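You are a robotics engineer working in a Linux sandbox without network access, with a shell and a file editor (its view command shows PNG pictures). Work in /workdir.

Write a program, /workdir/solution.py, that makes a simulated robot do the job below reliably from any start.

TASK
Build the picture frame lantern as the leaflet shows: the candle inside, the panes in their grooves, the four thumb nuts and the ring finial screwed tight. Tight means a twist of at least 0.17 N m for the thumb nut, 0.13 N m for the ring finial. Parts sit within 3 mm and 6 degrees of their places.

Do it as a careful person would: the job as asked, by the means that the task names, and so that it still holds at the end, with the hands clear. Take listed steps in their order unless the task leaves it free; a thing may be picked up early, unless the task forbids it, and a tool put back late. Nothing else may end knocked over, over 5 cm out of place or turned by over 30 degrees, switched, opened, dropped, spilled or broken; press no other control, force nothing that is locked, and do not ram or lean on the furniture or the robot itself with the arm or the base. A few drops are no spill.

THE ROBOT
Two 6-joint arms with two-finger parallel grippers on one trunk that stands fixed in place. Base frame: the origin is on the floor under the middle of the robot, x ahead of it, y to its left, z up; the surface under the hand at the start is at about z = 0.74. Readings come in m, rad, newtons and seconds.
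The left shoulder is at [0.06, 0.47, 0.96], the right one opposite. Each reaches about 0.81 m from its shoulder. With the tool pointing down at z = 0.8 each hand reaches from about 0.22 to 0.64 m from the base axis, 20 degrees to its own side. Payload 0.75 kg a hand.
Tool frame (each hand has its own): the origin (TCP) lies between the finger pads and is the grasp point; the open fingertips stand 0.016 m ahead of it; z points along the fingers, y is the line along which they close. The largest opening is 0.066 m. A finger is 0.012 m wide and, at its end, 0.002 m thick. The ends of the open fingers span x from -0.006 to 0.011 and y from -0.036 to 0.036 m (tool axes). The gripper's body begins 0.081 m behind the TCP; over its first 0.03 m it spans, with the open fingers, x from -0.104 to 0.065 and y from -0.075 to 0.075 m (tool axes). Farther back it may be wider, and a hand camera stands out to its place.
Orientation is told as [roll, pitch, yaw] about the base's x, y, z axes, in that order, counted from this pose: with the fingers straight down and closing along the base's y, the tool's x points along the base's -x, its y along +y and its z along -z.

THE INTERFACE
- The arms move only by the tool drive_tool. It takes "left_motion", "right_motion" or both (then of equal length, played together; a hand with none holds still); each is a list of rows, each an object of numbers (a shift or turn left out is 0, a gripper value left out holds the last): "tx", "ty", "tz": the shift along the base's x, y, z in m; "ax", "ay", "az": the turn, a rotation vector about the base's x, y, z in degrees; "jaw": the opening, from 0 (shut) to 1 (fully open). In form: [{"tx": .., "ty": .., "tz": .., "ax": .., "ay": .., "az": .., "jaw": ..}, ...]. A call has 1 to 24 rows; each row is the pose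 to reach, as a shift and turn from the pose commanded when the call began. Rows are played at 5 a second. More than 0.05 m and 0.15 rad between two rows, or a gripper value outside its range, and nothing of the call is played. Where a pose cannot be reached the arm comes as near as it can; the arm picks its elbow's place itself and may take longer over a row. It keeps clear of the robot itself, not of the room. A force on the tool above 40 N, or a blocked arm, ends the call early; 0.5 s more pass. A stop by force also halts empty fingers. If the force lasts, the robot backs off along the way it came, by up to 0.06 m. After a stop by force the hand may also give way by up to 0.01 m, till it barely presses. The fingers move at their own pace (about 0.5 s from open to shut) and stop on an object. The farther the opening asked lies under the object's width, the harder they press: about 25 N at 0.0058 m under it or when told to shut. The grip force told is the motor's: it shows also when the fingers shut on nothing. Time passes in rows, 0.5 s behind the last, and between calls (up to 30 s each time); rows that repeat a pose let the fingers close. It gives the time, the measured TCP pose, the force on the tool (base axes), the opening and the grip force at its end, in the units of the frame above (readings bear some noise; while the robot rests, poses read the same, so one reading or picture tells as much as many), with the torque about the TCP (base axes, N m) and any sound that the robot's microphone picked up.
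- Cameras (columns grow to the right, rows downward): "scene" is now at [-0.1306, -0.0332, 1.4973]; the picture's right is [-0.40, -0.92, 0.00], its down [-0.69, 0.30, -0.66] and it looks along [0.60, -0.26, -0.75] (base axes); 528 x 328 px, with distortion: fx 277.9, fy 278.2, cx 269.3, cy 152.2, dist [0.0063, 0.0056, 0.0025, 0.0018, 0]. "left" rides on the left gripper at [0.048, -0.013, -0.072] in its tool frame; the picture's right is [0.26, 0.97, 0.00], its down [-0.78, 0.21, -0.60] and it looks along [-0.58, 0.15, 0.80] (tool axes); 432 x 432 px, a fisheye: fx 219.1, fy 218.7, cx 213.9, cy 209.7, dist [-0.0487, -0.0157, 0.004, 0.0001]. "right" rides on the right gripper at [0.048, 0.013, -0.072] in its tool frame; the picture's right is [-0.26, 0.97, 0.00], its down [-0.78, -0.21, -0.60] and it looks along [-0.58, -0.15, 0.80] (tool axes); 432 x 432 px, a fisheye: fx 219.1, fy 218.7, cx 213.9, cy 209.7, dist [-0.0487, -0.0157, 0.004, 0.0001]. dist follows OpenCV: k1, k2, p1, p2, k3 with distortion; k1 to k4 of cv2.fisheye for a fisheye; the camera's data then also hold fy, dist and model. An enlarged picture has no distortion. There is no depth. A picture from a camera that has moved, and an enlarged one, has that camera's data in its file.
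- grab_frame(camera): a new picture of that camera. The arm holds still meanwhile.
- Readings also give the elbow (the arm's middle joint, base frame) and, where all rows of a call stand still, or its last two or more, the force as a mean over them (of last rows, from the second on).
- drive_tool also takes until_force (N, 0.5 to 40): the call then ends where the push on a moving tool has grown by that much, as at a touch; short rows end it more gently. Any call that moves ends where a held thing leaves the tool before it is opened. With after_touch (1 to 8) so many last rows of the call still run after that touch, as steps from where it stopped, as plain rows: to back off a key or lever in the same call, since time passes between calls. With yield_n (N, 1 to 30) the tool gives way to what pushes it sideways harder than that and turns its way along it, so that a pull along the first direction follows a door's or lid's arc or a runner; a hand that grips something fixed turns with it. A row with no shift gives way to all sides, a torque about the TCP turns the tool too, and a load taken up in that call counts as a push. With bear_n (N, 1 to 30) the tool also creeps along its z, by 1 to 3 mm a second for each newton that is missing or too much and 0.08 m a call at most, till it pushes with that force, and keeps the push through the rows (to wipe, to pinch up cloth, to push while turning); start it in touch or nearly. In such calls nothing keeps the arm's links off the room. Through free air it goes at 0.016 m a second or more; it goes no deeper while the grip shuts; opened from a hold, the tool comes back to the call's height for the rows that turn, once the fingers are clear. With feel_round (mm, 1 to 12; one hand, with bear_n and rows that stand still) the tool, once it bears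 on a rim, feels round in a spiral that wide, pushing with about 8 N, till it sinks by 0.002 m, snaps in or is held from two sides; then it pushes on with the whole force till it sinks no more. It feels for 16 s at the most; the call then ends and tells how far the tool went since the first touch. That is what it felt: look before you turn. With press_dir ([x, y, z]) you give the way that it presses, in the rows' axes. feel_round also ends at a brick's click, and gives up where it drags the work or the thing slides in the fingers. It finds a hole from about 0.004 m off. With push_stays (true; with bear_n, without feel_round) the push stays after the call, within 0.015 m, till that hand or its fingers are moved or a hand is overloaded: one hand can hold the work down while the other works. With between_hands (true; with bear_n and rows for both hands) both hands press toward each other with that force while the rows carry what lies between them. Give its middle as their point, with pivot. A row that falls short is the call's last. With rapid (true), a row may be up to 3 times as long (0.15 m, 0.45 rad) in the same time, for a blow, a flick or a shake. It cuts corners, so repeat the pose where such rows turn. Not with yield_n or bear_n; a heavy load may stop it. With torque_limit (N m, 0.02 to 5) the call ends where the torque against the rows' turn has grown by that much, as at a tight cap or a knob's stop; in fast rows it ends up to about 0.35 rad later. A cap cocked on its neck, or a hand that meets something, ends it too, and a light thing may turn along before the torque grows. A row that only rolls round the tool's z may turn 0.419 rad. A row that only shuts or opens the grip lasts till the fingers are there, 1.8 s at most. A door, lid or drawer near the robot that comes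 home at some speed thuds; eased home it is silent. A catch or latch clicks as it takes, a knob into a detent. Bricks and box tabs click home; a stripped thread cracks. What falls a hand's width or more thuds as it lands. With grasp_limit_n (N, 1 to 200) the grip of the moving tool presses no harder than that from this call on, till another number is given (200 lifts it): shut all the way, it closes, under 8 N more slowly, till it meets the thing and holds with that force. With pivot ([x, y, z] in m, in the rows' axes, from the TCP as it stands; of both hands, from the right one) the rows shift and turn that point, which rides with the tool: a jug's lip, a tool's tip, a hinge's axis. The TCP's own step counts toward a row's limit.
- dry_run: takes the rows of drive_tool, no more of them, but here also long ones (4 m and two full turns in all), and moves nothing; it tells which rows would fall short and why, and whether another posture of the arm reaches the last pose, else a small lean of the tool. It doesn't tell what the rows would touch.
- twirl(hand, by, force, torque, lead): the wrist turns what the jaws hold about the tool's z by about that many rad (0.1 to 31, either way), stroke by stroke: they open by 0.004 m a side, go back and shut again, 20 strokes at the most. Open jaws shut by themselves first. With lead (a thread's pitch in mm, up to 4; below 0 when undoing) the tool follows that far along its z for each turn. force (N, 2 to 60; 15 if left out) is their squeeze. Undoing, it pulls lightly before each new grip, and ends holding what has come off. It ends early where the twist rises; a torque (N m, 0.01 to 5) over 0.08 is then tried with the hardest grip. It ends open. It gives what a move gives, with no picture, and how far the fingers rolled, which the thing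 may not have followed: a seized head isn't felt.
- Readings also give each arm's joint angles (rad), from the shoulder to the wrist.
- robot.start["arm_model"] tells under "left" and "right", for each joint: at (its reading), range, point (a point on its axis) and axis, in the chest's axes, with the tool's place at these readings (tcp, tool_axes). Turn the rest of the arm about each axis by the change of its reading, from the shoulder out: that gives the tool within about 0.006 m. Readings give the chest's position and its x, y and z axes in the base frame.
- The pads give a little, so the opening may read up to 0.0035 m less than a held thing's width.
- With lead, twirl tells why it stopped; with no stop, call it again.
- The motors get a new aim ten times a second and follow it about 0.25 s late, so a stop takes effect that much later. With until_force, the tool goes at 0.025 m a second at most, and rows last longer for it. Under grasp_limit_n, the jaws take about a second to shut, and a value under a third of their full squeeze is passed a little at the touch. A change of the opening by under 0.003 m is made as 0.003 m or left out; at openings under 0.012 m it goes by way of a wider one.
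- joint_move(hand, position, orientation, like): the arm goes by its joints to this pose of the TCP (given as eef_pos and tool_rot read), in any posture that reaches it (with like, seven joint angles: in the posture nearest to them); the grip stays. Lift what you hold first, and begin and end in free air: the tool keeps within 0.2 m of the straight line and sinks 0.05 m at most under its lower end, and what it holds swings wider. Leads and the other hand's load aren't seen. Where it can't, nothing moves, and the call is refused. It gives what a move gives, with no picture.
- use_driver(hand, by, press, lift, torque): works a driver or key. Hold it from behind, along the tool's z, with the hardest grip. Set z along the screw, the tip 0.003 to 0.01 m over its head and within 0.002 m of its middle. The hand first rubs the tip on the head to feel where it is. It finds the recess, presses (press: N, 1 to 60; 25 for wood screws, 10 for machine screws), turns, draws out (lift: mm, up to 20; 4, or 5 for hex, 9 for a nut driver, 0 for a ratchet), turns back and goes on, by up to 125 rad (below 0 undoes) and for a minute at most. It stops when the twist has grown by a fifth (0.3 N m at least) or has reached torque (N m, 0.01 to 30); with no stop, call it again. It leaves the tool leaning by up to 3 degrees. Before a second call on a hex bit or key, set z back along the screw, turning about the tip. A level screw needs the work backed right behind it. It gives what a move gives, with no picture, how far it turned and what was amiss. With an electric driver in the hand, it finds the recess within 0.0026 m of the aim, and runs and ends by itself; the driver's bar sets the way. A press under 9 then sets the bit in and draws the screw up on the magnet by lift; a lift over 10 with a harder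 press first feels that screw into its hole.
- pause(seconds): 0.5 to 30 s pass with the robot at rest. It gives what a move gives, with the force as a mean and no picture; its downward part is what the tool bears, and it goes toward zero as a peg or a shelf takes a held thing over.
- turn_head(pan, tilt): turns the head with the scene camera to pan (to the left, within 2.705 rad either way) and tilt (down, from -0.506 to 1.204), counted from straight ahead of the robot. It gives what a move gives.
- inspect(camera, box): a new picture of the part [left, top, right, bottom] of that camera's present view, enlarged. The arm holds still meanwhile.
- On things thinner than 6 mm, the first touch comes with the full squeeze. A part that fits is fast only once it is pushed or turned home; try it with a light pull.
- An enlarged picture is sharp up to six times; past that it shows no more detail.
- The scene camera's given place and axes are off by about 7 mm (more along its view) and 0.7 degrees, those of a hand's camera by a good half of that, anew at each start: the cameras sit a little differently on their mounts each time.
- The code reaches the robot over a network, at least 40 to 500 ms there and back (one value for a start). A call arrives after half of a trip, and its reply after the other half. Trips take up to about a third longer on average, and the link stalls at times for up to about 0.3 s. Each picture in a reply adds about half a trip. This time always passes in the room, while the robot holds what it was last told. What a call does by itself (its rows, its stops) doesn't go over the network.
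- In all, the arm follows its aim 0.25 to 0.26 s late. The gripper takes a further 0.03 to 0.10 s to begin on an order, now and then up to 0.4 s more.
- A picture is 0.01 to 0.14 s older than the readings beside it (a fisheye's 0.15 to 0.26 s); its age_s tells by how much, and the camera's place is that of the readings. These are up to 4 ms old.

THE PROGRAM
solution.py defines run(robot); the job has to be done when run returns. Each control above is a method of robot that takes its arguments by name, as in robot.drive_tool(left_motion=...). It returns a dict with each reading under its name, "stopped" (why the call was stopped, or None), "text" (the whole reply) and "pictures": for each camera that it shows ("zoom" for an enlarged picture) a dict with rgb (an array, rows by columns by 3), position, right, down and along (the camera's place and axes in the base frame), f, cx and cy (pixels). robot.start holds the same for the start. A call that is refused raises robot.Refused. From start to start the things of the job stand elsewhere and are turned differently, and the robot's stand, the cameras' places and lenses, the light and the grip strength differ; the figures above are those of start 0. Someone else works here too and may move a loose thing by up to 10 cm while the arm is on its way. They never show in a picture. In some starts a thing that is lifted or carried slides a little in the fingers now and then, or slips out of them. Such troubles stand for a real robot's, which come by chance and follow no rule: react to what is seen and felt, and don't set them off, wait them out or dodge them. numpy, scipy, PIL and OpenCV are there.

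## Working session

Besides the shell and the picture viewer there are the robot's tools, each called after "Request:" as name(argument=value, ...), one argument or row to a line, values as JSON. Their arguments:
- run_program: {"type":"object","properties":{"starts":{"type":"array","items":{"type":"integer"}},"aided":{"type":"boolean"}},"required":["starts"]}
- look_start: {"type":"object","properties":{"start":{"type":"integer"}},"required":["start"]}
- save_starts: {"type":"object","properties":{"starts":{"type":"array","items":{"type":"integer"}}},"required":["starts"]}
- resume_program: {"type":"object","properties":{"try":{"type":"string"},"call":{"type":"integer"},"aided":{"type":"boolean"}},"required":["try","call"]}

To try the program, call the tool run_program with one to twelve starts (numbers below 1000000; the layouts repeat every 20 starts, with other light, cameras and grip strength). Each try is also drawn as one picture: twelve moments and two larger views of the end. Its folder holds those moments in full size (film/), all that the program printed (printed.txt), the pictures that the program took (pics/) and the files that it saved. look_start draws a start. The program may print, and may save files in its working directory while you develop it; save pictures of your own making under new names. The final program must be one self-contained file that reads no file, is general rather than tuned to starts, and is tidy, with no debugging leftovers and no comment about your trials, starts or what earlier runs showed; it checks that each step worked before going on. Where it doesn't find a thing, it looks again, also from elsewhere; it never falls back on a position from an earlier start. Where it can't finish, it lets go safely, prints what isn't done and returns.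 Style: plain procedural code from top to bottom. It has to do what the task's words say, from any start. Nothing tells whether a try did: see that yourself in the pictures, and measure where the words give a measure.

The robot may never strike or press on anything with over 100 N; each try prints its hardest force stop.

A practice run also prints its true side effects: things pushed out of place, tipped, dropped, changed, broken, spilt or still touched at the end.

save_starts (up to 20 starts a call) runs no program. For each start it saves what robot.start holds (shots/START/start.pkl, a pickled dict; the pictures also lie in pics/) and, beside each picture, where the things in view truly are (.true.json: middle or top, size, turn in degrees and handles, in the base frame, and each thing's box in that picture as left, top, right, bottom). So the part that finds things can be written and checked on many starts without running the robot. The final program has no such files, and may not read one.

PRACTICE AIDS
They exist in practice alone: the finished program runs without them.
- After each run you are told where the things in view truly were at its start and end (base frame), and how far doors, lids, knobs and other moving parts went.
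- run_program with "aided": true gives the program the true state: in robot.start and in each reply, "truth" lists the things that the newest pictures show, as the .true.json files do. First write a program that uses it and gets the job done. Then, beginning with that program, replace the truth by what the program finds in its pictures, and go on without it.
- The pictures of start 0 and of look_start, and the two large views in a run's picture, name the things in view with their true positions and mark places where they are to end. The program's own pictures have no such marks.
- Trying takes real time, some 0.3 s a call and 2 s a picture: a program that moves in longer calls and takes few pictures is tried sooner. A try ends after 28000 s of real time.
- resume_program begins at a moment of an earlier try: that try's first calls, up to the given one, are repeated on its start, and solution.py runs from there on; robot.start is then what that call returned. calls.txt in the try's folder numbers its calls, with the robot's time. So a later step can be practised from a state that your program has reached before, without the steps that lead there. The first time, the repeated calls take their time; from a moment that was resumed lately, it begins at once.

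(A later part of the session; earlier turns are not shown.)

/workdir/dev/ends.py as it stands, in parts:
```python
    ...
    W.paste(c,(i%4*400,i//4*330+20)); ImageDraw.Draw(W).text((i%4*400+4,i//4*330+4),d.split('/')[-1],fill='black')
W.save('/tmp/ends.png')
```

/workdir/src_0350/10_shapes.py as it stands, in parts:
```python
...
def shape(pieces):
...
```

Request:
run_program(
  starts=[111,112,113,114,115,116,117,118,119,120],
)

```text
start 111: the program ran to its end; ended at 1776 s after 1016 calls; force stops 0; side effects: none; picture: runs/055_start111/film.png
truly, at the start (base frame, m): candle cup middle [0.353, 0.108, 0.759], turned -90.0 degrees; beaded ring middle [0.383, 0.008, 0.761], turned -90.0 degrees; unlit candle middle [0.353, 0.188, 0.776], turned -90.0 degrees; grooved post middle [0.368, -0.297, 0.804], turned -90.0 degrees; framed pane middle [0.488, -0.316, 0.8], turned 0.0 degrees; grooved post middle [0.368, -0.357, 0.804], turned -90.0 degrees; framed pane middle [0.488, -0.371, 0.8], turned 0.0 degrees; grooved post middle [0.368, -0.417, 0.804], turned -90.0 degrees; framed pane middle [0.488, -0.426, 0.8], turned 0.0 degrees; grooved post middle [0.368, -0.477, 0.804], turned -90.0 degrees; framed pane middle [0.488, -0.481, 0.8], turned 0.0 degrees; lantern crown plate middle [0.478, 0.158, 0.762], turned -90.0 degrees; lantern roof middle [0.498, 0.008, 0.781], turned -90.0 degrees; round hood middle [0.288, 0.008, 0.752], turned -90.0 degrees; thumb nut middle [0.283, -0.297, 0.754], turned -90.0 degrees; thumb nut middle [0.283, -0.357, 0.754], turned -90.0 degrees
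truly, at the end (base frame, m): candle cup middle [0.441, -0.157, 0.771], turned -93.0 degrees; beaded ring middle [0.441, -0.156, 0.769], turned -82.0 degrees; unlit candle middle [0.441, -0.157, 0.792], turned -93.0 degrees; grooved post middle [0.493, -0.109, 0.816], turned -93.0 degrees; framed pane middle [0.491, -0.159, 0.818], turned 87.0 degrees; grooved post middle [0.488, -0.209, 0.816], turned -95.0 degrees; framed pane middle [0.444, -0.106, 0.818], turned -3.0 degrees; grooved post middle [0.393, -0.105, 0.816], turned -92.0 degrees; framed pane middle [0.438, -0.206, 0.818], turned -3.0 degrees; grooved post middle [0.389, -0.204, 0.816], turned -93.0 degrees; framed pane middle [0.391, -0.154, 0.818], turned 87.0 degrees; lantern crown plate middle [0.441, -0.157, 0.878], turned -93.0 degrees; lantern roof middle [0.441, -0.157, 0.91], turned -94.0 degrees; round hood middle [0.441, -0.157, 0.93], turned -95.0 degrees; thumb nut middle [0.493, -0.109, 0.89], turned 99.0 degrees; thumb nut middle [0.488, -0.209, 0.89], turned 91.0 degrees
The lantern is built.

start 112: the program ran to its end; ended at 1604 s after 1033 calls; force stops 0; side effects: none; picture: runs/055_start112/film.png
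truly, at the start (base frame, m): candle cup middle [0.353, 0.108, 0.759], turned -90.0 degrees; beaded ring middle [0.383, 0.008, 0.761], turned -90.0 degrees; unlit candle middle [0.353, 0.188, 0.776], turned -90.0 degrees; grooved post middle [0.368, -0.297, 0.804], turned -90.0 degrees; framed pane middle [0.488, -0.316, 0.8], turned 0.0 degrees; grooved post middle [0.368, -0.357, 0.804], turned -90.0 degrees; framed pane middle [0.488, -0.371, 0.8], turned 0.0 degrees; grooved post middle [0.368, -0.417, 0.804], turned -90.0 degrees; framed pane middle [0.488, -0.426, 0.8], turned 0.0 degrees; grooved post middle [0.368, -0.477, 0.804], turned -90.0 degrees; framed pane middle [0.488, -0.481, 0.8], turned 0.0 degrees; lantern crown plate middle [0.478, 0.158, 0.762], turned -90.0 degrees; lantern roof middle [0.498, 0.008, 0.781], turned -90.0 degrees; round hood middle [0.288, 0.008, 0.752], turned -90.0 degrees; thumb nut middle [0.283, -0.297, 0.754], turned -90.0 degrees; thumb nut middle [0.283, -0.357, 0.754], turned -90.0 degrees
truly, at the end (base frame, m): candle cup middle [0.431, -0.162, 0.771], turned -95.0 degrees; beaded ring middle [0.432, -0.161, 0.769], turned -106.0 degrees; unlit candle middle [0.431, -0.163, 0.792], turned -94.0 degrees; grooved post middle [0.485, -0.116, 0.816], turned -94.0 degrees; framed pane middle [0.481, -0.166, 0.818], turned 86.0 degrees; grooved post middle [0.478, -0.216, 0.816], turned -94.0 degrees; framed pane middle [0.436, -0.113, 0.818], turned -5.0 degrees; grooved post middle [0.386, -0.108, 0.816], turned -94.0 degrees; framed pane middle [0.428, -0.212, 0.818], turned -4.0 degrees; grooved post middle [0.378, -0.208, 0.816], turned -94.0 degrees; framed pane middle [0.381, -0.158, 0.818], turned 86.0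 degrees; lantern crown plate middle [0.432, -0.161, 0.878], turned -94.0 degrees; lantern roof middle [0.432, -0.161, 0.91], turned -96.0 degrees; round hood middle [0.432, -0.161, 0.93], turned -95.0 degrees; thumb nut middle [0.485, -0.116, 0.89], turned 94.0 degrees; thumb nut middle [0.478, -0.216, 0.89], turned 85.0 degrees
The lantern is built.

start 113: the program ran to its end; ended at 1981 s after 1276 calls; force stops 0; side effects: none; picture: runs/055_start113/film.png
truly, at the start (base frame, m): candle cup middle [0.353, 0.108, 0.759], turned -90.0 degrees; beaded ring middle [0.383, 0.008, 0.761], turned -90.0 degrees; unlit candle middle [0.353, 0.188, 0.776], turned -90.0 degrees; grooved post middle [0.368, -0.297, 0.804], turned -90.0 degrees; framed pane middle [0.488, -0.316, 0.8], turned 0.0 degrees; grooved post middle [0.368, -0.357, 0.804], turned -90.0 degrees; framed pane middle [0.488, -0.371, 0.8], turned 0.0 degrees; grooved post middle [0.368, -0.417, 0.804], turned -90.0 degrees; framed pane middle [0.488, -0.426, 0.8], turned 0.0 degrees; grooved post middle [0.368, -0.477, 0.804], turned -90.0 degrees; framed pane middle [0.488, -0.481, 0.8], turned 0.0 degrees; lantern crown plate middle [0.478, 0.158, 0.762], turned -90.0 degrees; lantern roof middle [0.498, 0.008, 0.781], turned -90.0 degrees; round hood middle [0.288, 0.008, 0.752], turned -90.0 degrees; thumb nut middle [0.283, -0.297, 0.754], turned -90.0 degrees; thumb nut middle [0.283, -0.357, 0.754], turned -90.0 degrees
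truly, at the end (base frame, m): candle cup middle [0.434, -0.167, 0.771], turned -94.0 degrees; beaded ring middle [0.435, -0.166, 0.769], turned -104.0 degrees; unlit candle middle [0.433, -0.166, 0.792], turned -93.0 degrees; grooved post middle [0.487, -0.119, 0.816], turned -93.0 degrees; framed pane middle [0.484, -0.169, 0.818], turned 87.0 degrees; grooved post middle [0.481, -0.219, 0.816], turned -93.0 degrees; framed pane middle [0.437, -0.117, 0.818], turned -3.0 degrees; grooved post middle [0.387, -0.114, 0.816], turned -93.0 degrees; framed pane middle [0.432, -0.217, 0.818], turned -3.0 degrees; grooved post middle [0.381, -0.214, 0.816], turned -94.0 degrees; framed pane middle [0.385, -0.163, 0.818], turned 87.0 degrees; lantern crown plate middle [0.434, -0.166, 0.878], turned -93.0 degrees; lantern roof middle [0.434, -0.166, 0.91], turned -94.0 degrees; round hood middle [0.434, -0.166, 0.93], turned -100.0 degrees; thumb nut middle [0.486, -0.119, 0.89], turned 98.0 degrees; thumb nut middle [0.481, -0.219, 0.89], turned 89.0 degrees
Trying again: the ring finial is not in the hand
Trying again: a pose is out of reach
Trying again: the ring finial is not where it was
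The lantern is built.

start 114: the program ran to its end; ended at 1641 s after 1125 calls; force stops 0; side effects: none; picture: runs/055_start114/film.png
truly, at the start (base frame, m): candle cup middle [0.353, 0.108, 0.759], turned -90.0 degrees; beaded ring middle [0.383, 0.008, 0.761], turned -90.0 degrees; unlit candle middle [0.353, 0.188, 0.776], turned -90.0 degrees; grooved post middle [0.368, -0.297, 0.804], turned -90.0 degrees; framed pane middle [0.488, -0.316, 0.8], turned 0.0 degrees; grooved post middle [0.368, -0.357, 0.804], turned -90.0 degrees; framed pane middle [0.488, -0.371, 0.8], turned 0.0 degrees; grooved post middle [0.368, -0.417, 0.804], turned -90.0 degrees; framed pane middle [0.488, -0.426, 0.8], turned 0.0 degrees; grooved post middle [0.368, -0.477, 0.804], turned -90.0 degrees; framed pane middle [0.488, -0.481, 0.8], turned 0.0 degrees; lantern crown plate middle [0.478, 0.158, 0.762], turned -90.0 degrees; lantern roof middle [0.498, 0.008, 0.781], turned -90.0 degrees; round hood middle [0.288, 0.008, 0.752], turned -90.0 degrees; thumb nut middle [0.283, -0.297, 0.754], turned -90.0 degrees; thumb nut middle [0.283, -0.357, 0.754], turned -90.0 degrees
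truly, at the end (base frame, m): candle cup middle [0.433, -0.171, 0.771], turned -92.0 degrees; beaded ring middle [0.433, -0.171, 0.769], turned -125.0 degrees; unlit candle middle [0.433, -0.171, 0.792], turned -93.0 degrees; grooved post middle [0.485, -0.122, 0.816], turned -92.0 degrees; framed pane middle [0.484, -0.172, 0.818], turned 88.0 degrees; grooved post middle [0.482, -0.222, 0.816], turned -92.0 degrees; framed pane middle [0.436, -0.121, 0.818], turned -2.0 degrees; grooved post middle [0.385, -0.119, 0.816], turned -92.0 degrees; framed pane middle [0.432, -0.22, 0.818], turned -2.0 degrees; grooved post middle [0.382, -0.22, 0.816], turned -92.0 degrees; framed pane middle [0.383, -0.169, 0.818], turned -91.0 degrees; lantern crown plate middle [0.434, -0.171, 0.878], turned -91.0 degrees; lantern roof middle [0.434, -0.171, 0.91], turned -92.0 degrees; round hood middle [0.434, -0.17, 0.93], turned -103.0 degrees; thumb nut middle [0.485, -0.123, 0.89], turned 97.0 degrees; thumb nut middle [0.482, -0.223, 0.89], turned 85.0 degrees
Trying again: the crown plate is not seated
Trying again: the roof is not in the hand
The lantern is built.

start 115: the program ran to its end; ended at 1542 s after 1075 calls; force stops 0; side effects: none; picture: runs/055_start115/film.png
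truly, at the start (base frame, m): candle cup middle [0.353, 0.108, 0.759], turned -90.0 degrees; beaded ring middle [0.383, 0.008, 0.761], turned -90.0 degrees; unlit candle middle [0.353, 0.188, 0.776], turned -90.0 degrees; grooved post middle [0.368, -0.297, 0.804], turned -90.0 degrees; framed pane middle [0.488, -0.316, 0.8], turned 0.0 degrees; grooved post middle [0.368, -0.357, 0.804], turned -90.0 degrees; framed pane middle [0.488, -0.371, 0.8], turned 0.0 degrees; grooved post middle [0.368, -0.417, 0.804], turned -90.0 degrees; framed pane middle [0.488, -0.426, 0.8], turned 0.0 degrees; grooved post middle [0.368, -0.477, 0.804], turned -90.0 degrees; framed pane middle [0.488, -0.481, 0.8], turned 0.0 degrees; lantern crown plate middle [0.478, 0.158, 0.762], turned -90.0 degrees; lantern roof middle [0.498, 0.008, 0.781], turned -90.0 degrees; round hood middle [0.288, 0.008, 0.752], turned -90.0 degrees; thumb nut middle [0.283, -0.297, 0.754], turned -90.0 degrees; thumb nut middle [0.283, -0.357, 0.754], turned -90.0 degrees
truly, at the end (base frame, m): candle cup middle [0.434, -0.164, 0.771], turned -91.0 degrees; beaded ring middle [0.433, -0.164, 0.769], turned -103.0 degrees; unlit candle middle [0.433, -0.164, 0.792], turned -91.0 degrees; grooved post middle [0.485, -0.115, 0.816], turned -91.0 degrees; framed pane middle [0.484, -0.164, 0.818], turned 88.0 degrees; grooved post middle [0.482, -0.215, 0.816], turned -92.0 degrees; grooved post middle [0.386, -0.112, 0.816], turned -92.0 degrees; framed pane middle [0.433, -0.213, 0.818], turned -2.0 degrees; grooved post middle [0.382, -0.212, 0.816], turned -92.0 degrees; framed pane middle [0.384, -0.161, 0.818], turned 88.0 degrees; lantern crown plate middle [0.434, -0.163, 0.878], turned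 -92.0 degrees; lantern roof middle [0.434, -0.163, 0.91], turned -93.0 degrees; round hood middle [0.434, -0.163, 0.93], turned -94.0 degrees; thumb nut middle [0.485, -0.115, 0.89], turned 103.0 degrees; thumb nut middle [0.482, -0.215, 0.89], turned 96.0 degrees; thumb nut middle [0.385, -0.112, 0.89], turned 113.0 degrees
The lantern is built.

start 116: the program ran to its end; ended at 481 s after 279 calls; force stops 0; side effects: ln ring is still touched; picture: runs/055_start116/film.png
truly, at the start (base frame, m): candle cup middle [0.353, 0.108, 0.759], turned -90.0 degrees; beaded ring middle [0.383, 0.008, 0.761], turned -90.0 degrees; unlit candle middle [0.353, 0.188, 0.776], turned -90.0 degrees; grooved post middle [0.368, -0.297, 0.804], turned -90.0 degrees; framed pane middle [0.488, -0.316, 0.8], turned 0.0 degrees; grooved post middle [0.368, -0.357, 0.804], turned -90.0 degrees; framed pane middle [0.488, -0.371, 0.8], turned 0.0 degrees; grooved post middle [0.368, -0.417, 0.804], turned -90.0 degrees; framed pane middle [0.488, -0.426, 0.8], turned 0.0 degrees; grooved post middle [0.368, -0.477, 0.804], turned -90.0 degrees; framed pane middle [0.488, -0.481, 0.8], turned 0.0 degrees; lantern crown plate middle [0.478, 0.158, 0.762], turned -90.0 degrees; lantern roof middle [0.498, 0.008, 0.781], turned -90.0 degrees; round hood middle [0.288, 0.008, 0.752], turned -90.0 degrees; thumb nut middle [0.283, -0.297, 0.754], turned -90.0 degrees; thumb nut middle [0.283, -0.357, 0.754], turned -90.0 degrees
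truly, at the end (base frame, m): candle cup middle [0.43, -0.161, 0.771], turned -99.0 degrees; beaded ring middle [0.318, -0.162, 0.762], turned -101.0 degrees; unlit candle middle [0.353, 0.188, 0.776], turned -90.0 degrees; grooved post middle [0.368, -0.297, 0.804], turned -90.0 degrees; framed pane middle [0.488, -0.317, 0.8], turned 0.0 degrees; grooved post middle [0.368, -0.357, 0.804], turned -90.0 degrees; framed pane middle [0.488, -0.372, 0.8], turned 0.0 degrees; grooved post middle [0.368, -0.417, 0.804], turned -90.0 degrees; framed pane middle [0.488, -0.427, 0.8], turned 0.0 degrees; grooved post middle [0.368, -0.477, 0.804], turned -90.0 degrees; framed pane middle [0.488, -0.482, 0.8], turned 0.0 degrees; lantern crown plate middle [0.478, 0.158, 0.762], turned -90.0 degrees; lantern roof middle [0.498, 0.008, 0.781], turned -90.0 degrees; round hood middle [0.288, 0.008, 0.752], turned -90.0 degrees; thumb nut middle [0.283, -0.297, 0.754], turned -90.0 degrees; thumb nut middle [0.283, -0.357, 0.754], turned -90.0 degrees
Trying again: the beaded ring sits askew in the hand
Trying again: the right arm was stopped on its way
Trying again: there is no room for the beaded ring
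Trying again: there is no room for the beaded ring
Trying again: there is no room for the beaded ring
Trying again: there is no room for the beaded ring
Trying again: there is no room for the beaded ring
Stopped, as the beaded ring could not be put in its place. Not done: beaded ring, candle, post, post, post, post, pane, pane, pane, pane, crown plate, thumb nut, thumb nut, thumb nut, thumb nut, roof, hood, ring finial
The right hand is not clear: there is no room for the beaded ring

start 117: the program ran to its end; ended at 1693 s after 1076 calls; force stops 0; side effects: none; picture: runs/055_start117/film.png
truly, at the start (base frame, m): candle cup middle [0.353, 0.108, 0.759], turned -90.0 degrees; beaded ring middle [0.383, 0.008, 0.761], turned -90.0 degrees; unlit candle middle [0.353, 0.188, 0.776], turned -90.0 degrees; grooved post middle [0.368, -0.297, 0.804], turned -90.0 degrees; framed pane middle [0.488, -0.316, 0.8], turned 0.0 degrees; grooved post middle [0.368, -0.357, 0.804], turned -90.0 degrees; framed pane middle [0.488, -0.371, 0.8], turned 0.0 degrees; grooved post middle [0.368, -0.417, 0.804], turned -90.0 degrees; framed pane middle [0.488, -0.426, 0.8], turned 0.0 degrees; grooved post middle [0.368, -0.477, 0.804], turned -90.0 degrees; framed pane middle [0.488, -0.481, 0.8], turned 0.0 degrees; lantern crown plate middle [0.478, 0.158, 0.762], turned -90.0 degrees; lantern roof middle [0.498, 0.008, 0.781], turned -90.0 degrees; round hood middle [0.288, 0.008, 0.752], turned -90.0 degrees; thumb nut middle [0.283, -0.297, 0.754], turned -90.0 degrees; thumb nut middle [0.283, -0.357, 0.754], turned -90.0 degrees
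truly, at the end (base frame, m): candle cup middle [0.428, -0.172, 0.771], turned -121.0 degrees; beaded ring middle [0.427, -0.172, 0.769], turned -145.0 degrees; unlit candle middle [0.428, -0.171, 0.792], turned -92.0 degrees; grooved post middle [0.48, -0.123, 0.816], turned -91.0 degrees; framed pane middle [0.479, -0.173, 0.818], turned 88.0 degrees; grooved post middle [0.477, -0.223, 0.816], turned -91.0 degrees; framed pane middle [0.43, -0.122, 0.818], turned -1.0 degrees; grooved post middle [0.379, -0.121, 0.816], turned -92.0 degrees; framed pane middle [0.428, -0.222, 0.818], turned -1.0 degrees; grooved post middle [0.377, -0.221, 0.816], turned -91.0 degrees; framed pane middle [0.378, -0.171, 0.818], turned -91.0 degrees; lantern crown plate middle [0.428, -0.172, 0.878], turned -91.0 degrees; lantern roof middle [0.428, -0.172, 0.91], turned -2.0 degrees; round hood middle [0.428, -0.171, 0.93], turned -93.0 degrees; thumb nut middle [0.479, -0.123, 0.89], turned 98.0 degrees; thumb nut middle [0.477, -0.223, 0.89], turned 89.0 degrees
The lantern is built.

start 118: the program ran to its end; ended at 2413 s after 1313 calls; force stops 0; side effects: none; picture: runs/055_start118/film.png
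truly, at the start (base frame, m): candle cup middle [0.353, 0.108, 0.759], turned -90.0 degrees; beaded ring middle [0.383, 0.008, 0.761], turned -90.0 degrees; unlit candle middle [0.353, 0.188, 0.776], turned -90.0 degrees; grooved post middle [0.368, -0.297, 0.804], turned -90.0 degrees; framed pane middle [0.488, -0.316, 0.8], turned 0.0 degrees; grooved post middle [0.368, -0.357, 0.804], turned -90.0 degrees; framed pane middle [0.488, -0.371, 0.8], turned 0.0 degrees; grooved post middle [0.368, -0.417, 0.804], turned -90.0 degrees; framed pane middle [0.488, -0.426, 0.8], turned 0.0 degrees; grooved post middle [0.368, -0.477, 0.804], turned -90.0 degrees; framed pane middle [0.488, -0.481, 0.8], turned 0.0 degrees; lantern crown plate middle [0.478, 0.158, 0.762], turned -90.0 degrees; lantern roof middle [0.498, 0.008, 0.781], turned -90.0 degrees; round hood middle [0.288, 0.008, 0.752], turned -90.0 degrees; thumb nut middle [0.283, -0.297, 0.754], turned -90.0 degrees; thumb nut middle [0.283, -0.357, 0.754], turned -90.0 degrees
truly, at the end (base frame, m): candle cup middle [0.44, -0.177, 0.771], turned -154.0 degrees; beaded ring middle [0.44, -0.177, 0.769], turned -112.0 degrees; unlit candle middle [0.44, -0.176, 0.792], turned -102.0 degrees; grooved post middle [0.499, -0.138, 0.816], turned -101.0 degrees; framed pane middle [0.489, -0.187, 0.818], turned 79.0 degrees; framed pane middle [0.45, -0.128, 0.818], turned -12.0 degrees; grooved post middle [0.401, -0.118, 0.816], turned -102.0 degrees; framed pane middle [0.43, -0.225, 0.818], turned -11.0 degrees; grooved post middle [0.381, -0.216, 0.816], turned -102.0 degrees; framed pane middle [0.392, -0.167, 0.818], turned 79.0 degrees; lantern crown plate middle [0.44, -0.177, 0.878], turned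 -101.0 degrees; lantern roof middle [0.44, -0.177, 0.91], turned -102.0 degrees; round hood middle [0.44, -0.177, 0.93], turned -98.0 degrees; thumb nut middle [0.499, -0.138, 0.89], turned 125.0 degrees; thumb nut middle [0.479, -0.236, 0.89], turned 88.0 degrees; thumb nut middle [0.401, -0.118, 0.89], turned 91.0 degrees
Trying again: the candle cup is not where it was
Trying again: the thumb nut is not in the hand
Trying again: the ring finial is off its thread
The lantern is built.

start 119: the program ran to its end; ended at 1760 s after 1036 calls; force stops 0; side effects: none; picture: runs/055_start119/film.png
truly, at the start (base frame, m): candle cup middle [0.353, 0.108, 0.759], turned -90.0 degrees; beaded ring middle [0.383, 0.008, 0.761], turned -90.0 degrees; unlit candle middle [0.353, 0.188, 0.776], turned -90.0 degrees; grooved post middle [0.368, -0.297, 0.804], turned -90.0 degrees; framed pane middle [0.488, -0.316, 0.8], turned 0.0 degrees; grooved post middle [0.368, -0.357, 0.804], turned -90.0 degrees; framed pane middle [0.488, -0.371, 0.8], turned 0.0 degrees; grooved post middle [0.368, -0.417, 0.804], turned -90.0 degrees; framed pane middle [0.488, -0.426, 0.8], turned 0.0 degrees; grooved post middle [0.368, -0.477, 0.804], turned -90.0 degrees; framed pane middle [0.488, -0.481, 0.8], turned 0.0 degrees; lantern crown plate middle [0.478, 0.158, 0.762], turned -90.0 degrees; lantern roof middle [0.498, 0.008, 0.781], turned -90.0 degrees; round hood middle [0.288, 0.008, 0.752], turned -90.0 degrees; thumb nut middle [0.283, -0.297, 0.754], turned -90.0 degrees; thumb nut middle [0.283, -0.357, 0.754], turned -90.0 degrees
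truly, at the end (base frame, m): candle cup middle [0.433, -0.162, 0.771], turned -94.0 degrees; beaded ring middle [0.432, -0.161, 0.769], turned -105.0 degrees; unlit candle middle [0.432, -0.162, 0.792], turned -95.0 degrees; grooved post middle [0.485, -0.116, 0.816], turned -94.0 degrees; framed pane middle [0.482, -0.166, 0.818], turned 86.0 degrees; grooved post middle [0.478, -0.216, 0.816], turned -94.0 degrees; grooved post middle [0.386, -0.109, 0.816], turned -94.0 degrees; framed pane middle [0.429, -0.213, 0.818], turned -4.0 degrees; grooved post middle [0.379, -0.209, 0.816], turned -95.0 degrees; framed pane middle [0.383, -0.159, 0.818], turned 86.0 degrees; lantern crown plate middle [0.432, -0.162, 0.878], turned -94.0 degrees; lantern roof middle [0.432, -0.162, 0.91], turned -95.0 degrees; round hood middle [0.433, -0.162, 0.93], turned -99.0 degrees; thumb nut middle [0.486, -0.116, 0.89], turned 90.0 degrees; thumb nut middle [0.479, -0.216, 0.89], turned 84.0 degrees; thumb nut middle [0.386, -0.109, 0.89], turned 101.0 degrees
The lantern is built.

start 120: the program ran to its end; ended at 1645 s after 1068 calls; force stops 0; side effects: none; picture: runs/055_start120/film.png
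truly, at the start (base frame, m): candle cup middle [0.353, 0.108, 0.759], turned -90.0 degrees; beaded ring middle [0.383, 0.008, 0.761], turned -90.0 degrees; unlit candle middle [0.353, 0.188, 0.776], turned -90.0 degrees; grooved post middle [0.368, -0.297, 0.804], turned -90.0 degrees; framed pane middle [0.488, -0.316, 0.8], turned 0.0 degrees; grooved post middle [0.368, -0.357, 0.804], turned -90.0 degrees; framed pane middle [0.488, -0.371, 0.8], turned 0.0 degrees; grooved post middle [0.368, -0.417, 0.804], turned -90.0 degrees; framed pane middle [0.488, -0.426, 0.8], turned 0.0 degrees; grooved post middle [0.368, -0.477, 0.804], turned -90.0 degrees; framed pane middle [0.488, -0.481, 0.8], turned 0.0 degrees; lantern crown plate middle [0.478, 0.158, 0.762], turned -90.0 degrees; lantern roof middle [0.498, 0.008, 0.781], turned -90.0 degrees; round hood middle [0.288, 0.008, 0.752], turned -90.0 degrees; thumb nut middle [0.283, -0.297, 0.754], turned -90.0 degrees; thumb nut middle [0.283, -0.357, 0.754], turned -90.0 degrees
truly, at the end (base frame, m): candle cup middle [0.434, -0.165, 0.771], turned -91.0 degrees; beaded ring middle [0.434, -0.166, 0.769], turned -103.0 degrees; unlit candle middle [0.434, -0.165, 0.792], turned -91.0 degrees; grooved post middle [0.486, -0.116, 0.816], turned -92.0 degrees; framed pane middle [0.485, -0.167, 0.818], turned 89.0 degrees; grooved post middle [0.483, -0.217, 0.816], turned -91.0 degrees; framed pane middle [0.436, -0.115, 0.818], turned -1.0 degrees; grooved post middle [0.385, -0.114, 0.816], turned -92.0 degrees; framed pane middle [0.433, -0.215, 0.818], turned -2.0 degrees; grooved post middle [0.383, -0.214, 0.816], turned -91.0 degrees; framed pane middle [0.384, -0.164, 0.818], turned -91.0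 degrees; lantern crown plate middle [0.434, -0.165, 0.878], turned -92.0 degrees; lantern roof middle [0.434, -0.165, 0.91], turned -93.0 degrees; round hood middle [0.435, -0.165, 0.93], turned -93.0 degrees; thumb nut middle [0.485, -0.116, 0.89], turned 92.0 degrees; thumb nut middle [0.483, -0.216, 0.89], turned 81.0 degrees
Trying again: the thumb nut is not where it was
The lantern is built.
```

```bash
cd /workdir; ls runs/055_start118 runs/055_start118/film; python3 -c "
from PIL import Image
print(Image.open('runs/055_start118/film.png').size)"; cat runs/055_start118/printed.txt | cut -c1-300 | head -20
```

```text
runs/055_start118:
calls.txt
film
film.png
pics
printed.txt
solution.py

runs/055_start118/film:
00_0s.png
01_70s.png
02_136s.png
03_231s.png
04_370s.png
05_579s.png
06_878s.png
07_1085s.png
08_1334s.png
09_1645s.png
10_2025s.png
11_2413s.png
(1280, 1000)
Trying again: the candle cup is not where it was
Trying again: the thumb nut is not in the hand
Trying again: the ring finial is off its thread
The lantern is built.
```

View /workdir/runs/055_start118/film.png

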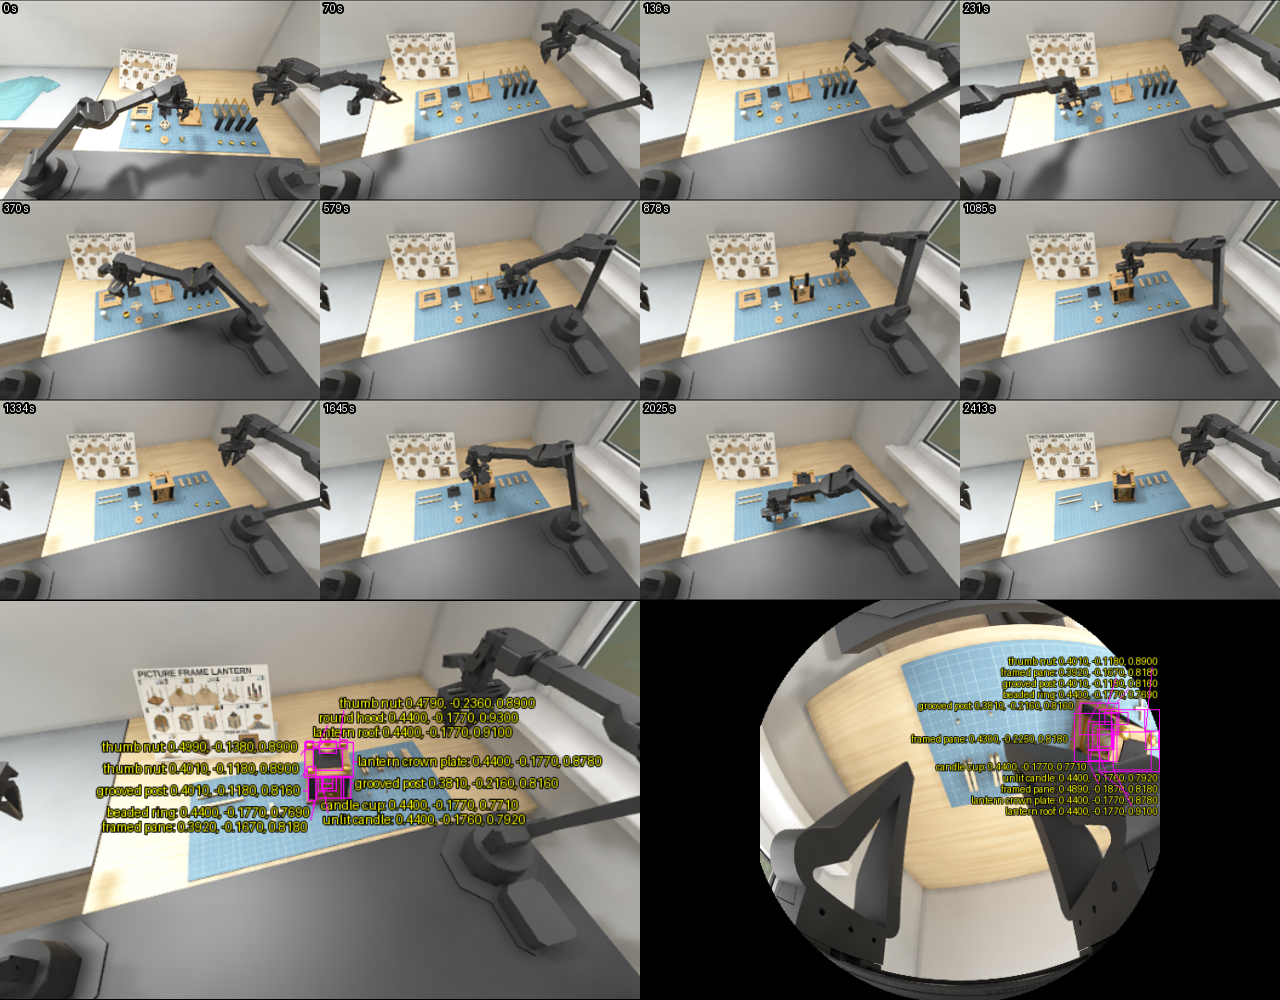

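```bash
cd /workdir; python3 - <<'E'
import glob,cv2,numpy as np
rows=[]
ims=[]
for s in [111,112,113,114,115,117,118,119,120]:
    f=sorted(glob.glob(f'runs/055_start{s}/pics/*.png'),key=lambda p:int(p.split('/')[-1].split('_')[0]))
    print(s,len(f),[x.split('/')[-1] for x in f[-3:]])
    a=cv2.imread(f[-1]); e=cv2.imread(sorted(glob.glob(f'runs/055_start{s}/film/*'))[-1])
    h,w=e.shape[:2]
    e=e[int(h*.25):int(h*.7),int(w*.25):int(w*.75)]
    a=cv2.resize(a,(300,int(300*a.shape[0]/a.shape[1]))); a=cv2.copyMakeBorder(a,0,max(0,200-a.shape[0]),0,0,0)[:200]
    e=cv2.resize(e,(330,200),interpolation=cv2.INTER_CUBIC)
    t=np.concatenate([e,a],1); cv2.putText(t,str(s),(4,20),0,0.7,(0,0,255),2); ims.append(t)
ims.append(np.zeros_like(ims[0]))
cv2.imwrite('/tmp/ends.png',np.concatenate([np.concatenate(ims[i:i+2],1) for i in range(0,10,2)],0))
E
tail -5 runs/055_start118/calls.txt | cut -c1-400; sed -n 150,290p runs/055_start116/calls.txt | cut -c1-170
```

```text
111 404 ['1060_zoom.png', '1062_zoom.png', '1063_zoom.png']
112 409 ['1076_zoom.png', '1078_zoom.png', '1079_zoom.png']
113 528 ['1323_zoom.png', '1325_zoom.png', '1326_zoom.png']
114 465 ['1169_zoom.png', '1171_zoom.png', '1172_zoom.png']
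115 416 ['1118_zoom.png', '1120_zoom.png', '1121_zoom.png']
117 440 ['1120_zoom.png', '1122_zoom.png', '1123_zoom.png']
118 506 ['1363_zoom.png', '1365_zoom.png', '1366_zoom.png']
119 404 ['1082_zoom.png', '1084_zoom.png', '1085_zoom.png']
120 424 ['1112_zoom.png', '1114_zoom.png', '1115_zoom.png']
1309 2398.2 s drive_tool
1310 2399.9 s drive_tool
1311 2405.7 s drive_tool
1312 2411.4 s drive_tool
1313 2412.5 s drive_tool
150 341.7 s drive_tool
151 342.1 s inspect
152 342.8 s inspect
153 343.5 s inspect
154 345.0 s inspect
155 345.6 s inspect
156 348.1 s drive_tool
157 350.6 s drive_tool
158 352.8 s drive_tool
159 358.3 s drive_tool
160 360.3 s drive_tool
161 362.2 s drive_tool
162 362.7 s inspect
163 363.3 s inspect
164 364.1 s inspect
165 365.4 s inspect
166 366.1 s inspect
167 369.1 s drive_tool
168 371.3 s drive_tool
169 373.4 s drive_tool
170 375.6 s drive_tool
171 378.2 s drive_tool
172 380.9 s drive_tool
173 382.7 s drive_tool
174 383.1 s inspect
175 383.8 s inspect
176 384.4 s inspect
177 386.3 s joint_move
178 387.4 s drive_tool
179 389.0 s drive_tool
180 390.8 s drive_tool
181 391.9 s joint_move
182 392.3 s inspect
183 393.0 s inspect
184 393.7 s inspect
185 394.3 s inspect
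186 395.0 s inspect
187 395.6 s inspect
188 396.3 s inspect
189 397.0 s inspect
190 397.7 s inspect
191 402.8 s drive_tool
192 403.3 s inspect
193 404.0 s inspect
194 404.6 s inspect
195 408.1 s drive_tool
196 409.3 s joint_move
197 410.4 s drive_tool
198 411.9 s drive_tool
199 413.7 s drive_tool
200 414.6 s inspect
201 415.2 s inspect
202 415.9 s inspect
203 416.6 s inspect
204 417.2 s inspect
205 417.9 s inspect
206 418.6 s inspect
207 419.3 s inspect
208 419.9 s inspect
209 421.4 s joint_move
210 422.7 s drive_tool
211 424.2 s drive_tool
212 426.0 s drive_tool
213 426.8 s inspect
214 427.6 s inspect
215 428.2 s inspect
216 428.9 s inspect
217 429.5 s inspect
218 430.2 s inspect
219 430.8 s inspect
220 431.5 s inspect
221 432.2 s inspect
222 433.7 s joint_move
223 434.8 s drive_tool
224 436.4 s drive_tool
225 438.1 s drive_tool
226 438.9 s inspect
227 439.6 s inspect
228 440.3 s inspect
229 440.9 s inspect
230 441.6 s inspect
231 442.2 s inspect
232 442.9 s inspect
233 443.6 s inspect
234 444.3 s inspect
235 445.9 s joint_move
236 447.0 s drive_tool
237 448.5 s drive_tool
238 450.3 s drive_tool
239 451.1 s inspect
240 451.8 s inspect
241 452.4 s inspect
242 453.1 s inspect
243 453.8 s inspect
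244 454.4 s inspect
245 455.1 s inspect
246 455.8 s inspect
247 456.4 s inspect
248 458.0 s joint_move
249 459.1 s drive_tool
250 460.6 s drive_tool
251 462.4 s drive_tool
252 463.2 s inspect
253 464.0 s inspect
254 464.7 s inspect
255 465.3 s inspect
256 466.0 s inspect
257 466.7 s inspect
258 467.4 s inspect
259 468.1 s inspect
260 468.8 s inspect
261 470.3 s joint_move
262 471.4 s drive_tool
263 473.0 s drive_tool
264 474.7 s drive_tool
265 475.6 s inspect
266 476.3 s inspect
267 476.9 s inspect
268 477.6 s inspect
269 478.2 s inspect
270 478.9 s inspect
271 479.6 s inspect
272 480.2 s inspect
273 480.9 s inspect
```

View /tmp/ends.png

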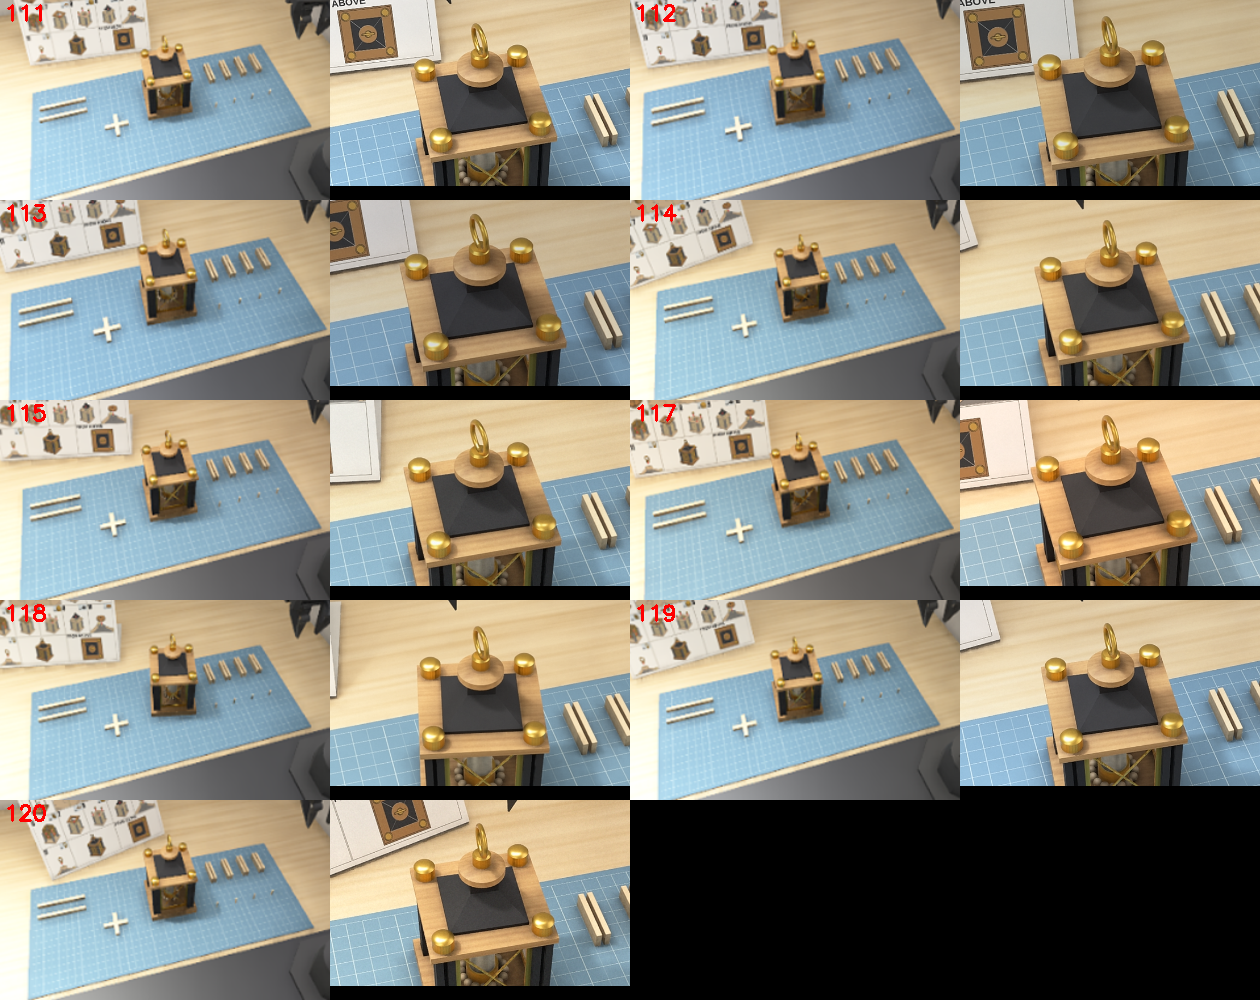

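View /workdir/runs/055_start116/film.png

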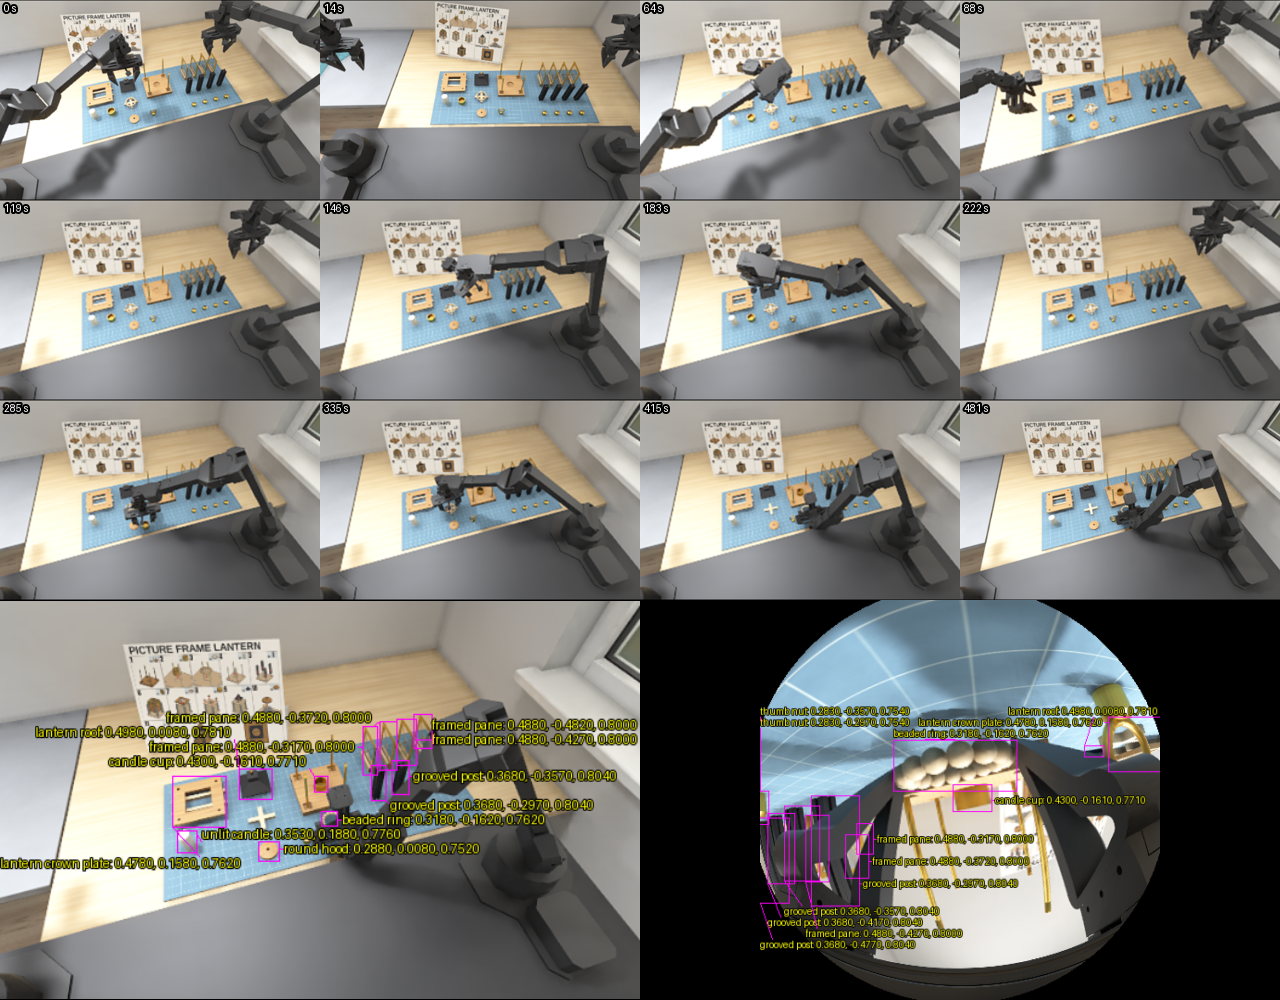

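```bash
cd /workdir; cat dev/mont.py; cat dev/e2.py; ls runs/055_start116/pics/*.png | sed 's/.*\///' | awk -F_ '$1>150 && $1<250' | tr '\n' ' '; echo; awk '$2>1080 && $2<1900' runs/055_start118/calls.txt | awk '{printf "%s:%d:%s ", $1,$2,substr($4,1,1)}'
```

```text
import sys,glob
from PIL import Image,ImageDraw
d=sys.argv[1]; ns=sys.argv[2:]
c=4; W=Image.new('RGB',(c*330,((len(ns)+c-1)//c)*330),'white')
for i,n in enumerate(ns):
    im=Image.open(glob.glob(f'/workdir/runs/{d}/pics/{int(n):03d}_*png')[0]).convert('RGB'); k=326/max(im.size); im=im.resize((int(im.size[0]*k),int(im.size[1]*k)))
    W.paste(im,(i%c*330,i//c*330)); ImageDraw.Draw(W).text((i%c*330+4,i//c*330+4),n,fill='red')
W.save('/tmp/mont.png')


def ortho(p):
    l, _, r = np.linalg.svd(p[:3, :3]); return frame(l @ r, p[:3, 3])
def run(robot):
    restore('/workdir/runs/046_start85/cp_0303_hunt.pkl'); S.robot = robot
    S.balance = {k: np.ones(3, np.float32) for k in ('scene', 'left', 'right')}
    for p in S.parts: p.pose = ortho(p.pose)
    for step in LEAFLET: step.support, step.twists = the(step.on), [0, 0]
    step = LEAFLET[5]
    for attempt in range(4):
        try:
            recover(step); install(step); print('done'); break
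        except Trouble as e: note('TROUBLE', e); print(e)
151_zoom.png 152_zoom.png 153_zoom.png 158_zoom.png 159_zoom.png 160_zoom.png 163_zoom.png 164_zoom.png 168_zoom.png 169_zoom.png 170_zoom.png 177_zoom.png 178_zoom.png 180_zoom.png 181_zoom.png 182_zoom.png 183_zoom.png 184_zoom.png 192_zoom.png 193_zoom.png 194_zoom.png 195_zoom.png 196_zoom.png 205_zoom.png 206_zoom.png 207_zoom.png 213_zoom.png 214_zoom.png 215_zoom.png 217_zoom.png 218_zoom.png 219_zoom.png 220_zoom.png 221_zoom.png 222_zoom.png 224_zoom.png 225_zoom.png 226_zoom.png 233_zoom.png 235_zoom.png 236_zoom.png 237_zoom.png 238_zoom.png 239_zoom.png 240_zoom.png 241_zoom.png 242_zoom.png 248_zoom.png 249_zoom.png 
579:1080:d 580:1083:d 581:1084:d 582:1085:i 583:1085:i 584:1086:i 585:1088:d 586:1090:d 587:1090:i 588:1091:i 589:1093:d 590:1098:d 591:1099:i 592:1099:i 593:1100:i 594:1102:d 595:1105:d 596:1106:d 597:1107:i 598:1107:i 599:1114:d 600:1119:d 601:1121:d 602:1122:i 603:1122:i 604:1123:i 605:1124:i 606:1124:i 607:1127:d 608:1129:d 609:1132:d 610:1134:d 611:1136:d 612:1136:i 613:1137:i 614:1138:i 615:1139:i 616:1139:i 617:1142:d 618:1144:d 619:1147:d 620:1148:d 621:1150:d 622:1150:i 623:1152:d 624:1154:d 625:1158:d 626:1159:d 627:1163:d 628:1163:i 629:1165:d 630:1169:d 631:1171:d 632:1175:d 633:1175:i 634:1177:d 635:1181:d 636:1182:d 637:1186:d 638:1186:i 639:1189:d 640:1190:d 641:1194:d 642:1195:d 643:1199:d 644:1199:i 645:1202:d 646:1203:d 647:1207:d 648:1209:d 649:1212:d 650:1213:i 651:1215:d 652:1216:d 653:1220:d 654:1222:d 655:1226:d 656:1226:i 657:1228:d 658:1231:d 659:1233:d 660:1237:d 661:1237:i 662:1239:d 663:1242:d 664:1244:d 665:1246:d 666:1248:d 667:1249:d 668:1251:d 669:1253:d 670:1255:d 671:1256:d 672:1258:d 673:1260:d 674:1261:d 675:1263:d 676:1264:d 677:1266:d 678:1267:d 679:1268:d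 680:1269:d 681:1270:d 682:1272:d 683:1275:d 684:1276:i 685:1278:d 686:1280:d 687:1281:d 688:1282:d 689:1283:d 690:1284:d 691:1286:d 692:1287:d 693:1287:i 694:1289:d 695:1290:i 696:1290:i 697:1292:j 698:1294:d 699:1300:d 700:1305:d 701:1308:d 702:1308:i 703:1309:i 704:1310:i 705:1313:d 706:1314:d 707:1315:i 708:1315:i 709:1318:d 710:1319:j 711:1320:d 712:1322:d 713:1324:d 714:1325:j 715:1326:d 716:1327:d 717:1330:d 718:1334:d 719:1335:d 720:1337:d 721:1338:i 722:1338:i 723:1339:i 724:1339:i 725:1340:i 726:1341:i 727:1341:i 728:1342:i 729:1343:i 730:1346:d 731:1346:i 732:1350:d 733:1350:i 734:1356:d 735:1356:i 736:1360:d 737:1361:i 738:1364:d 739:1373:d 740:1373:i 741:1374:i 742:1377:d 743:1378:i 744:1378:i 745:1384:d 746:1384:i 747:1385:i 748:1389:d 749:1389:i 750:1390:i 751:1393:d 752:1394:i 753:1399:d 754:1399:i 755:1400:i 756:1401:i 757:1403:d 758:1405:d 759:1407:d 760:1408:i 761:1408:i 762:1414:d 763:1420:d 764:1420:i 765:1421:i 766:1422:i 767:1423:i 768:1423:i 769:1426:d 770:1428:d 771:1430:d 772:1433:d 773:1435:d 774:1435:i 775:1436:i 776:1436:i 777:1437:i 778:1438:i 779:1440:d 780:1443:d 781:1446:d 782:1447:d 783:1448:i 784:1449:i 785:1449:i 786:1450:i 787:1451:i 788:1453:d 789:1455:d 790:1457:d 791:1460:d 792:1462:d 793:1463:d 794:1464:i 795:1466:d 796:1468:d 797:1470:d 798:1473:d 799:1475:d 800:1479:d 801:1479:i 802:1481:d 803:1484:d 804:1485:d 805:1489:d 806:1490:d 807:1494:d 808:1494:i 809:1497:d 810:1499:d 811:1500:d 812:1504:d 813:1506:d 814:1510:d 815:1510:i 816:1512:d 817:1514:d 818:1518:d 819:1519:d 820:1523:d 821:1523:i 822:1526:d 823:1527:d 824:1531:d 825:1532:d 826:1536:d 827:1537:i 828:1538:d 829:1542:d 830:1544:d 831:1547:d 832:1548:i 833:1550:d 834:1551:d 835:1553:d 836:1555:d 837:1557:d 838:1559:d 839:1560:d 840:1562:d 841:1564:d 842:1565:d 843:1567:d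 844:1569:d 845:1570:d 846:1571:d 847:1572:d 848:1574:d 849:1575:d 850:1579:d 851:1579:i 852:1582:d 853:1583:d 854:1584:d 855:1585:d 856:1587:d 857:1588:d 858:1589:d 859:1590:d 860:1591:i 861:1593:d 862:1593:i 863:1594:i 864:1596:j 865:1597:d 866:1603:d 867:1609:d 868:1611:d 869:1612:i 870:1612:i 871:1613:i 872:1616:d 873:1618:d 874:1620:d 875:1620:i 876:1621:i 877:1627:d 878:1633:d 879:1635:d 880:1635:i 881:1636:i 882:1636:i 883:1637:i 884:1638:i 885:1640:d 886:1642:d 887:1644:d 888:1647:d 889:1650:d 890:1651:d 891:1652:i 892:1653:i 893:1653:i 894:1654:i 895:1655:i 896:1657:d 897:1659:d 898:1662:d 899:1663:d 900:1667:d 901:1669:d 902:1672:d 903:1673:i 904:1675:d 905:1678:d 906:1680:d 907:1683:d 908:1684:i 909:1686:d 910:1688:d 911:1690:d 912:1694:d 913:1695:d 914:1699:d 915:1699:i 916:1701:d 917:1705:d 918:1706:d 919:1710:d 920:1710:i 921:1712:d 922:1716:d 923:1717:d 924:1721:d 925:1722:i 926:1723:d 927:1727:d 928:1729:d 929:1732:d 930:1733:i 931:1734:d 932:1736:d 933:1738:d 934:1740:d 935:1741:d 936:1743:d 937:1745:d 938:1746:d 939:1748:d 940:1750:d 941:1752:d 942:1753:d 943:1754:d 944:1755:d 945:1756:d 946:1758:d 947:1761:d 948:1762:i 949:1763:d 950:1765:d 951:1766:d 952:1767:d 953:1768:d 954:1769:d 955:1771:d 956:1771:i 957:1773:d 958:1774:d 959:1775:d 960:1776:d 961:1777:d 962:1779:d 963:1780:d 964:1780:i 965:1782:d 966:1783:i 967:1783:i 968:1785:j 969:1791:d 970:1797:d 971:1800:d 972:1800:i 973:1801:i 974:1801:i 975:1803:d 976:1806:d 977:1808:d 978:1810:d 979:1810:i 980:1811:i 981:1817:d 982:1823:d 983:1825:d 984:1825:i 985:1826:i 986:1826:i 987:1827:i 988:1828:i 989:1830:d 990:1832:d 991:1835:d 992:1836:d 993:1840:d 994:1842:d 995:1846:d 996:1846:i 997:1848:d 998:1852:d 999:1853:d 1000:1857:d 1001:1857:i 1002:1860:d 1003:1861:d 1004:1865:d 1005:1866:d 1006:1870:d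 1007:1870:i 1008:1872:d 1009:1876:d 1010:1877:d 1011:1881:d 1012:1882:i 1013:1883:d 1014:1887:d 1015:1889:d 1016:1892:d 1017:1893:i 1018:1895:d 1019:1898:d 
```

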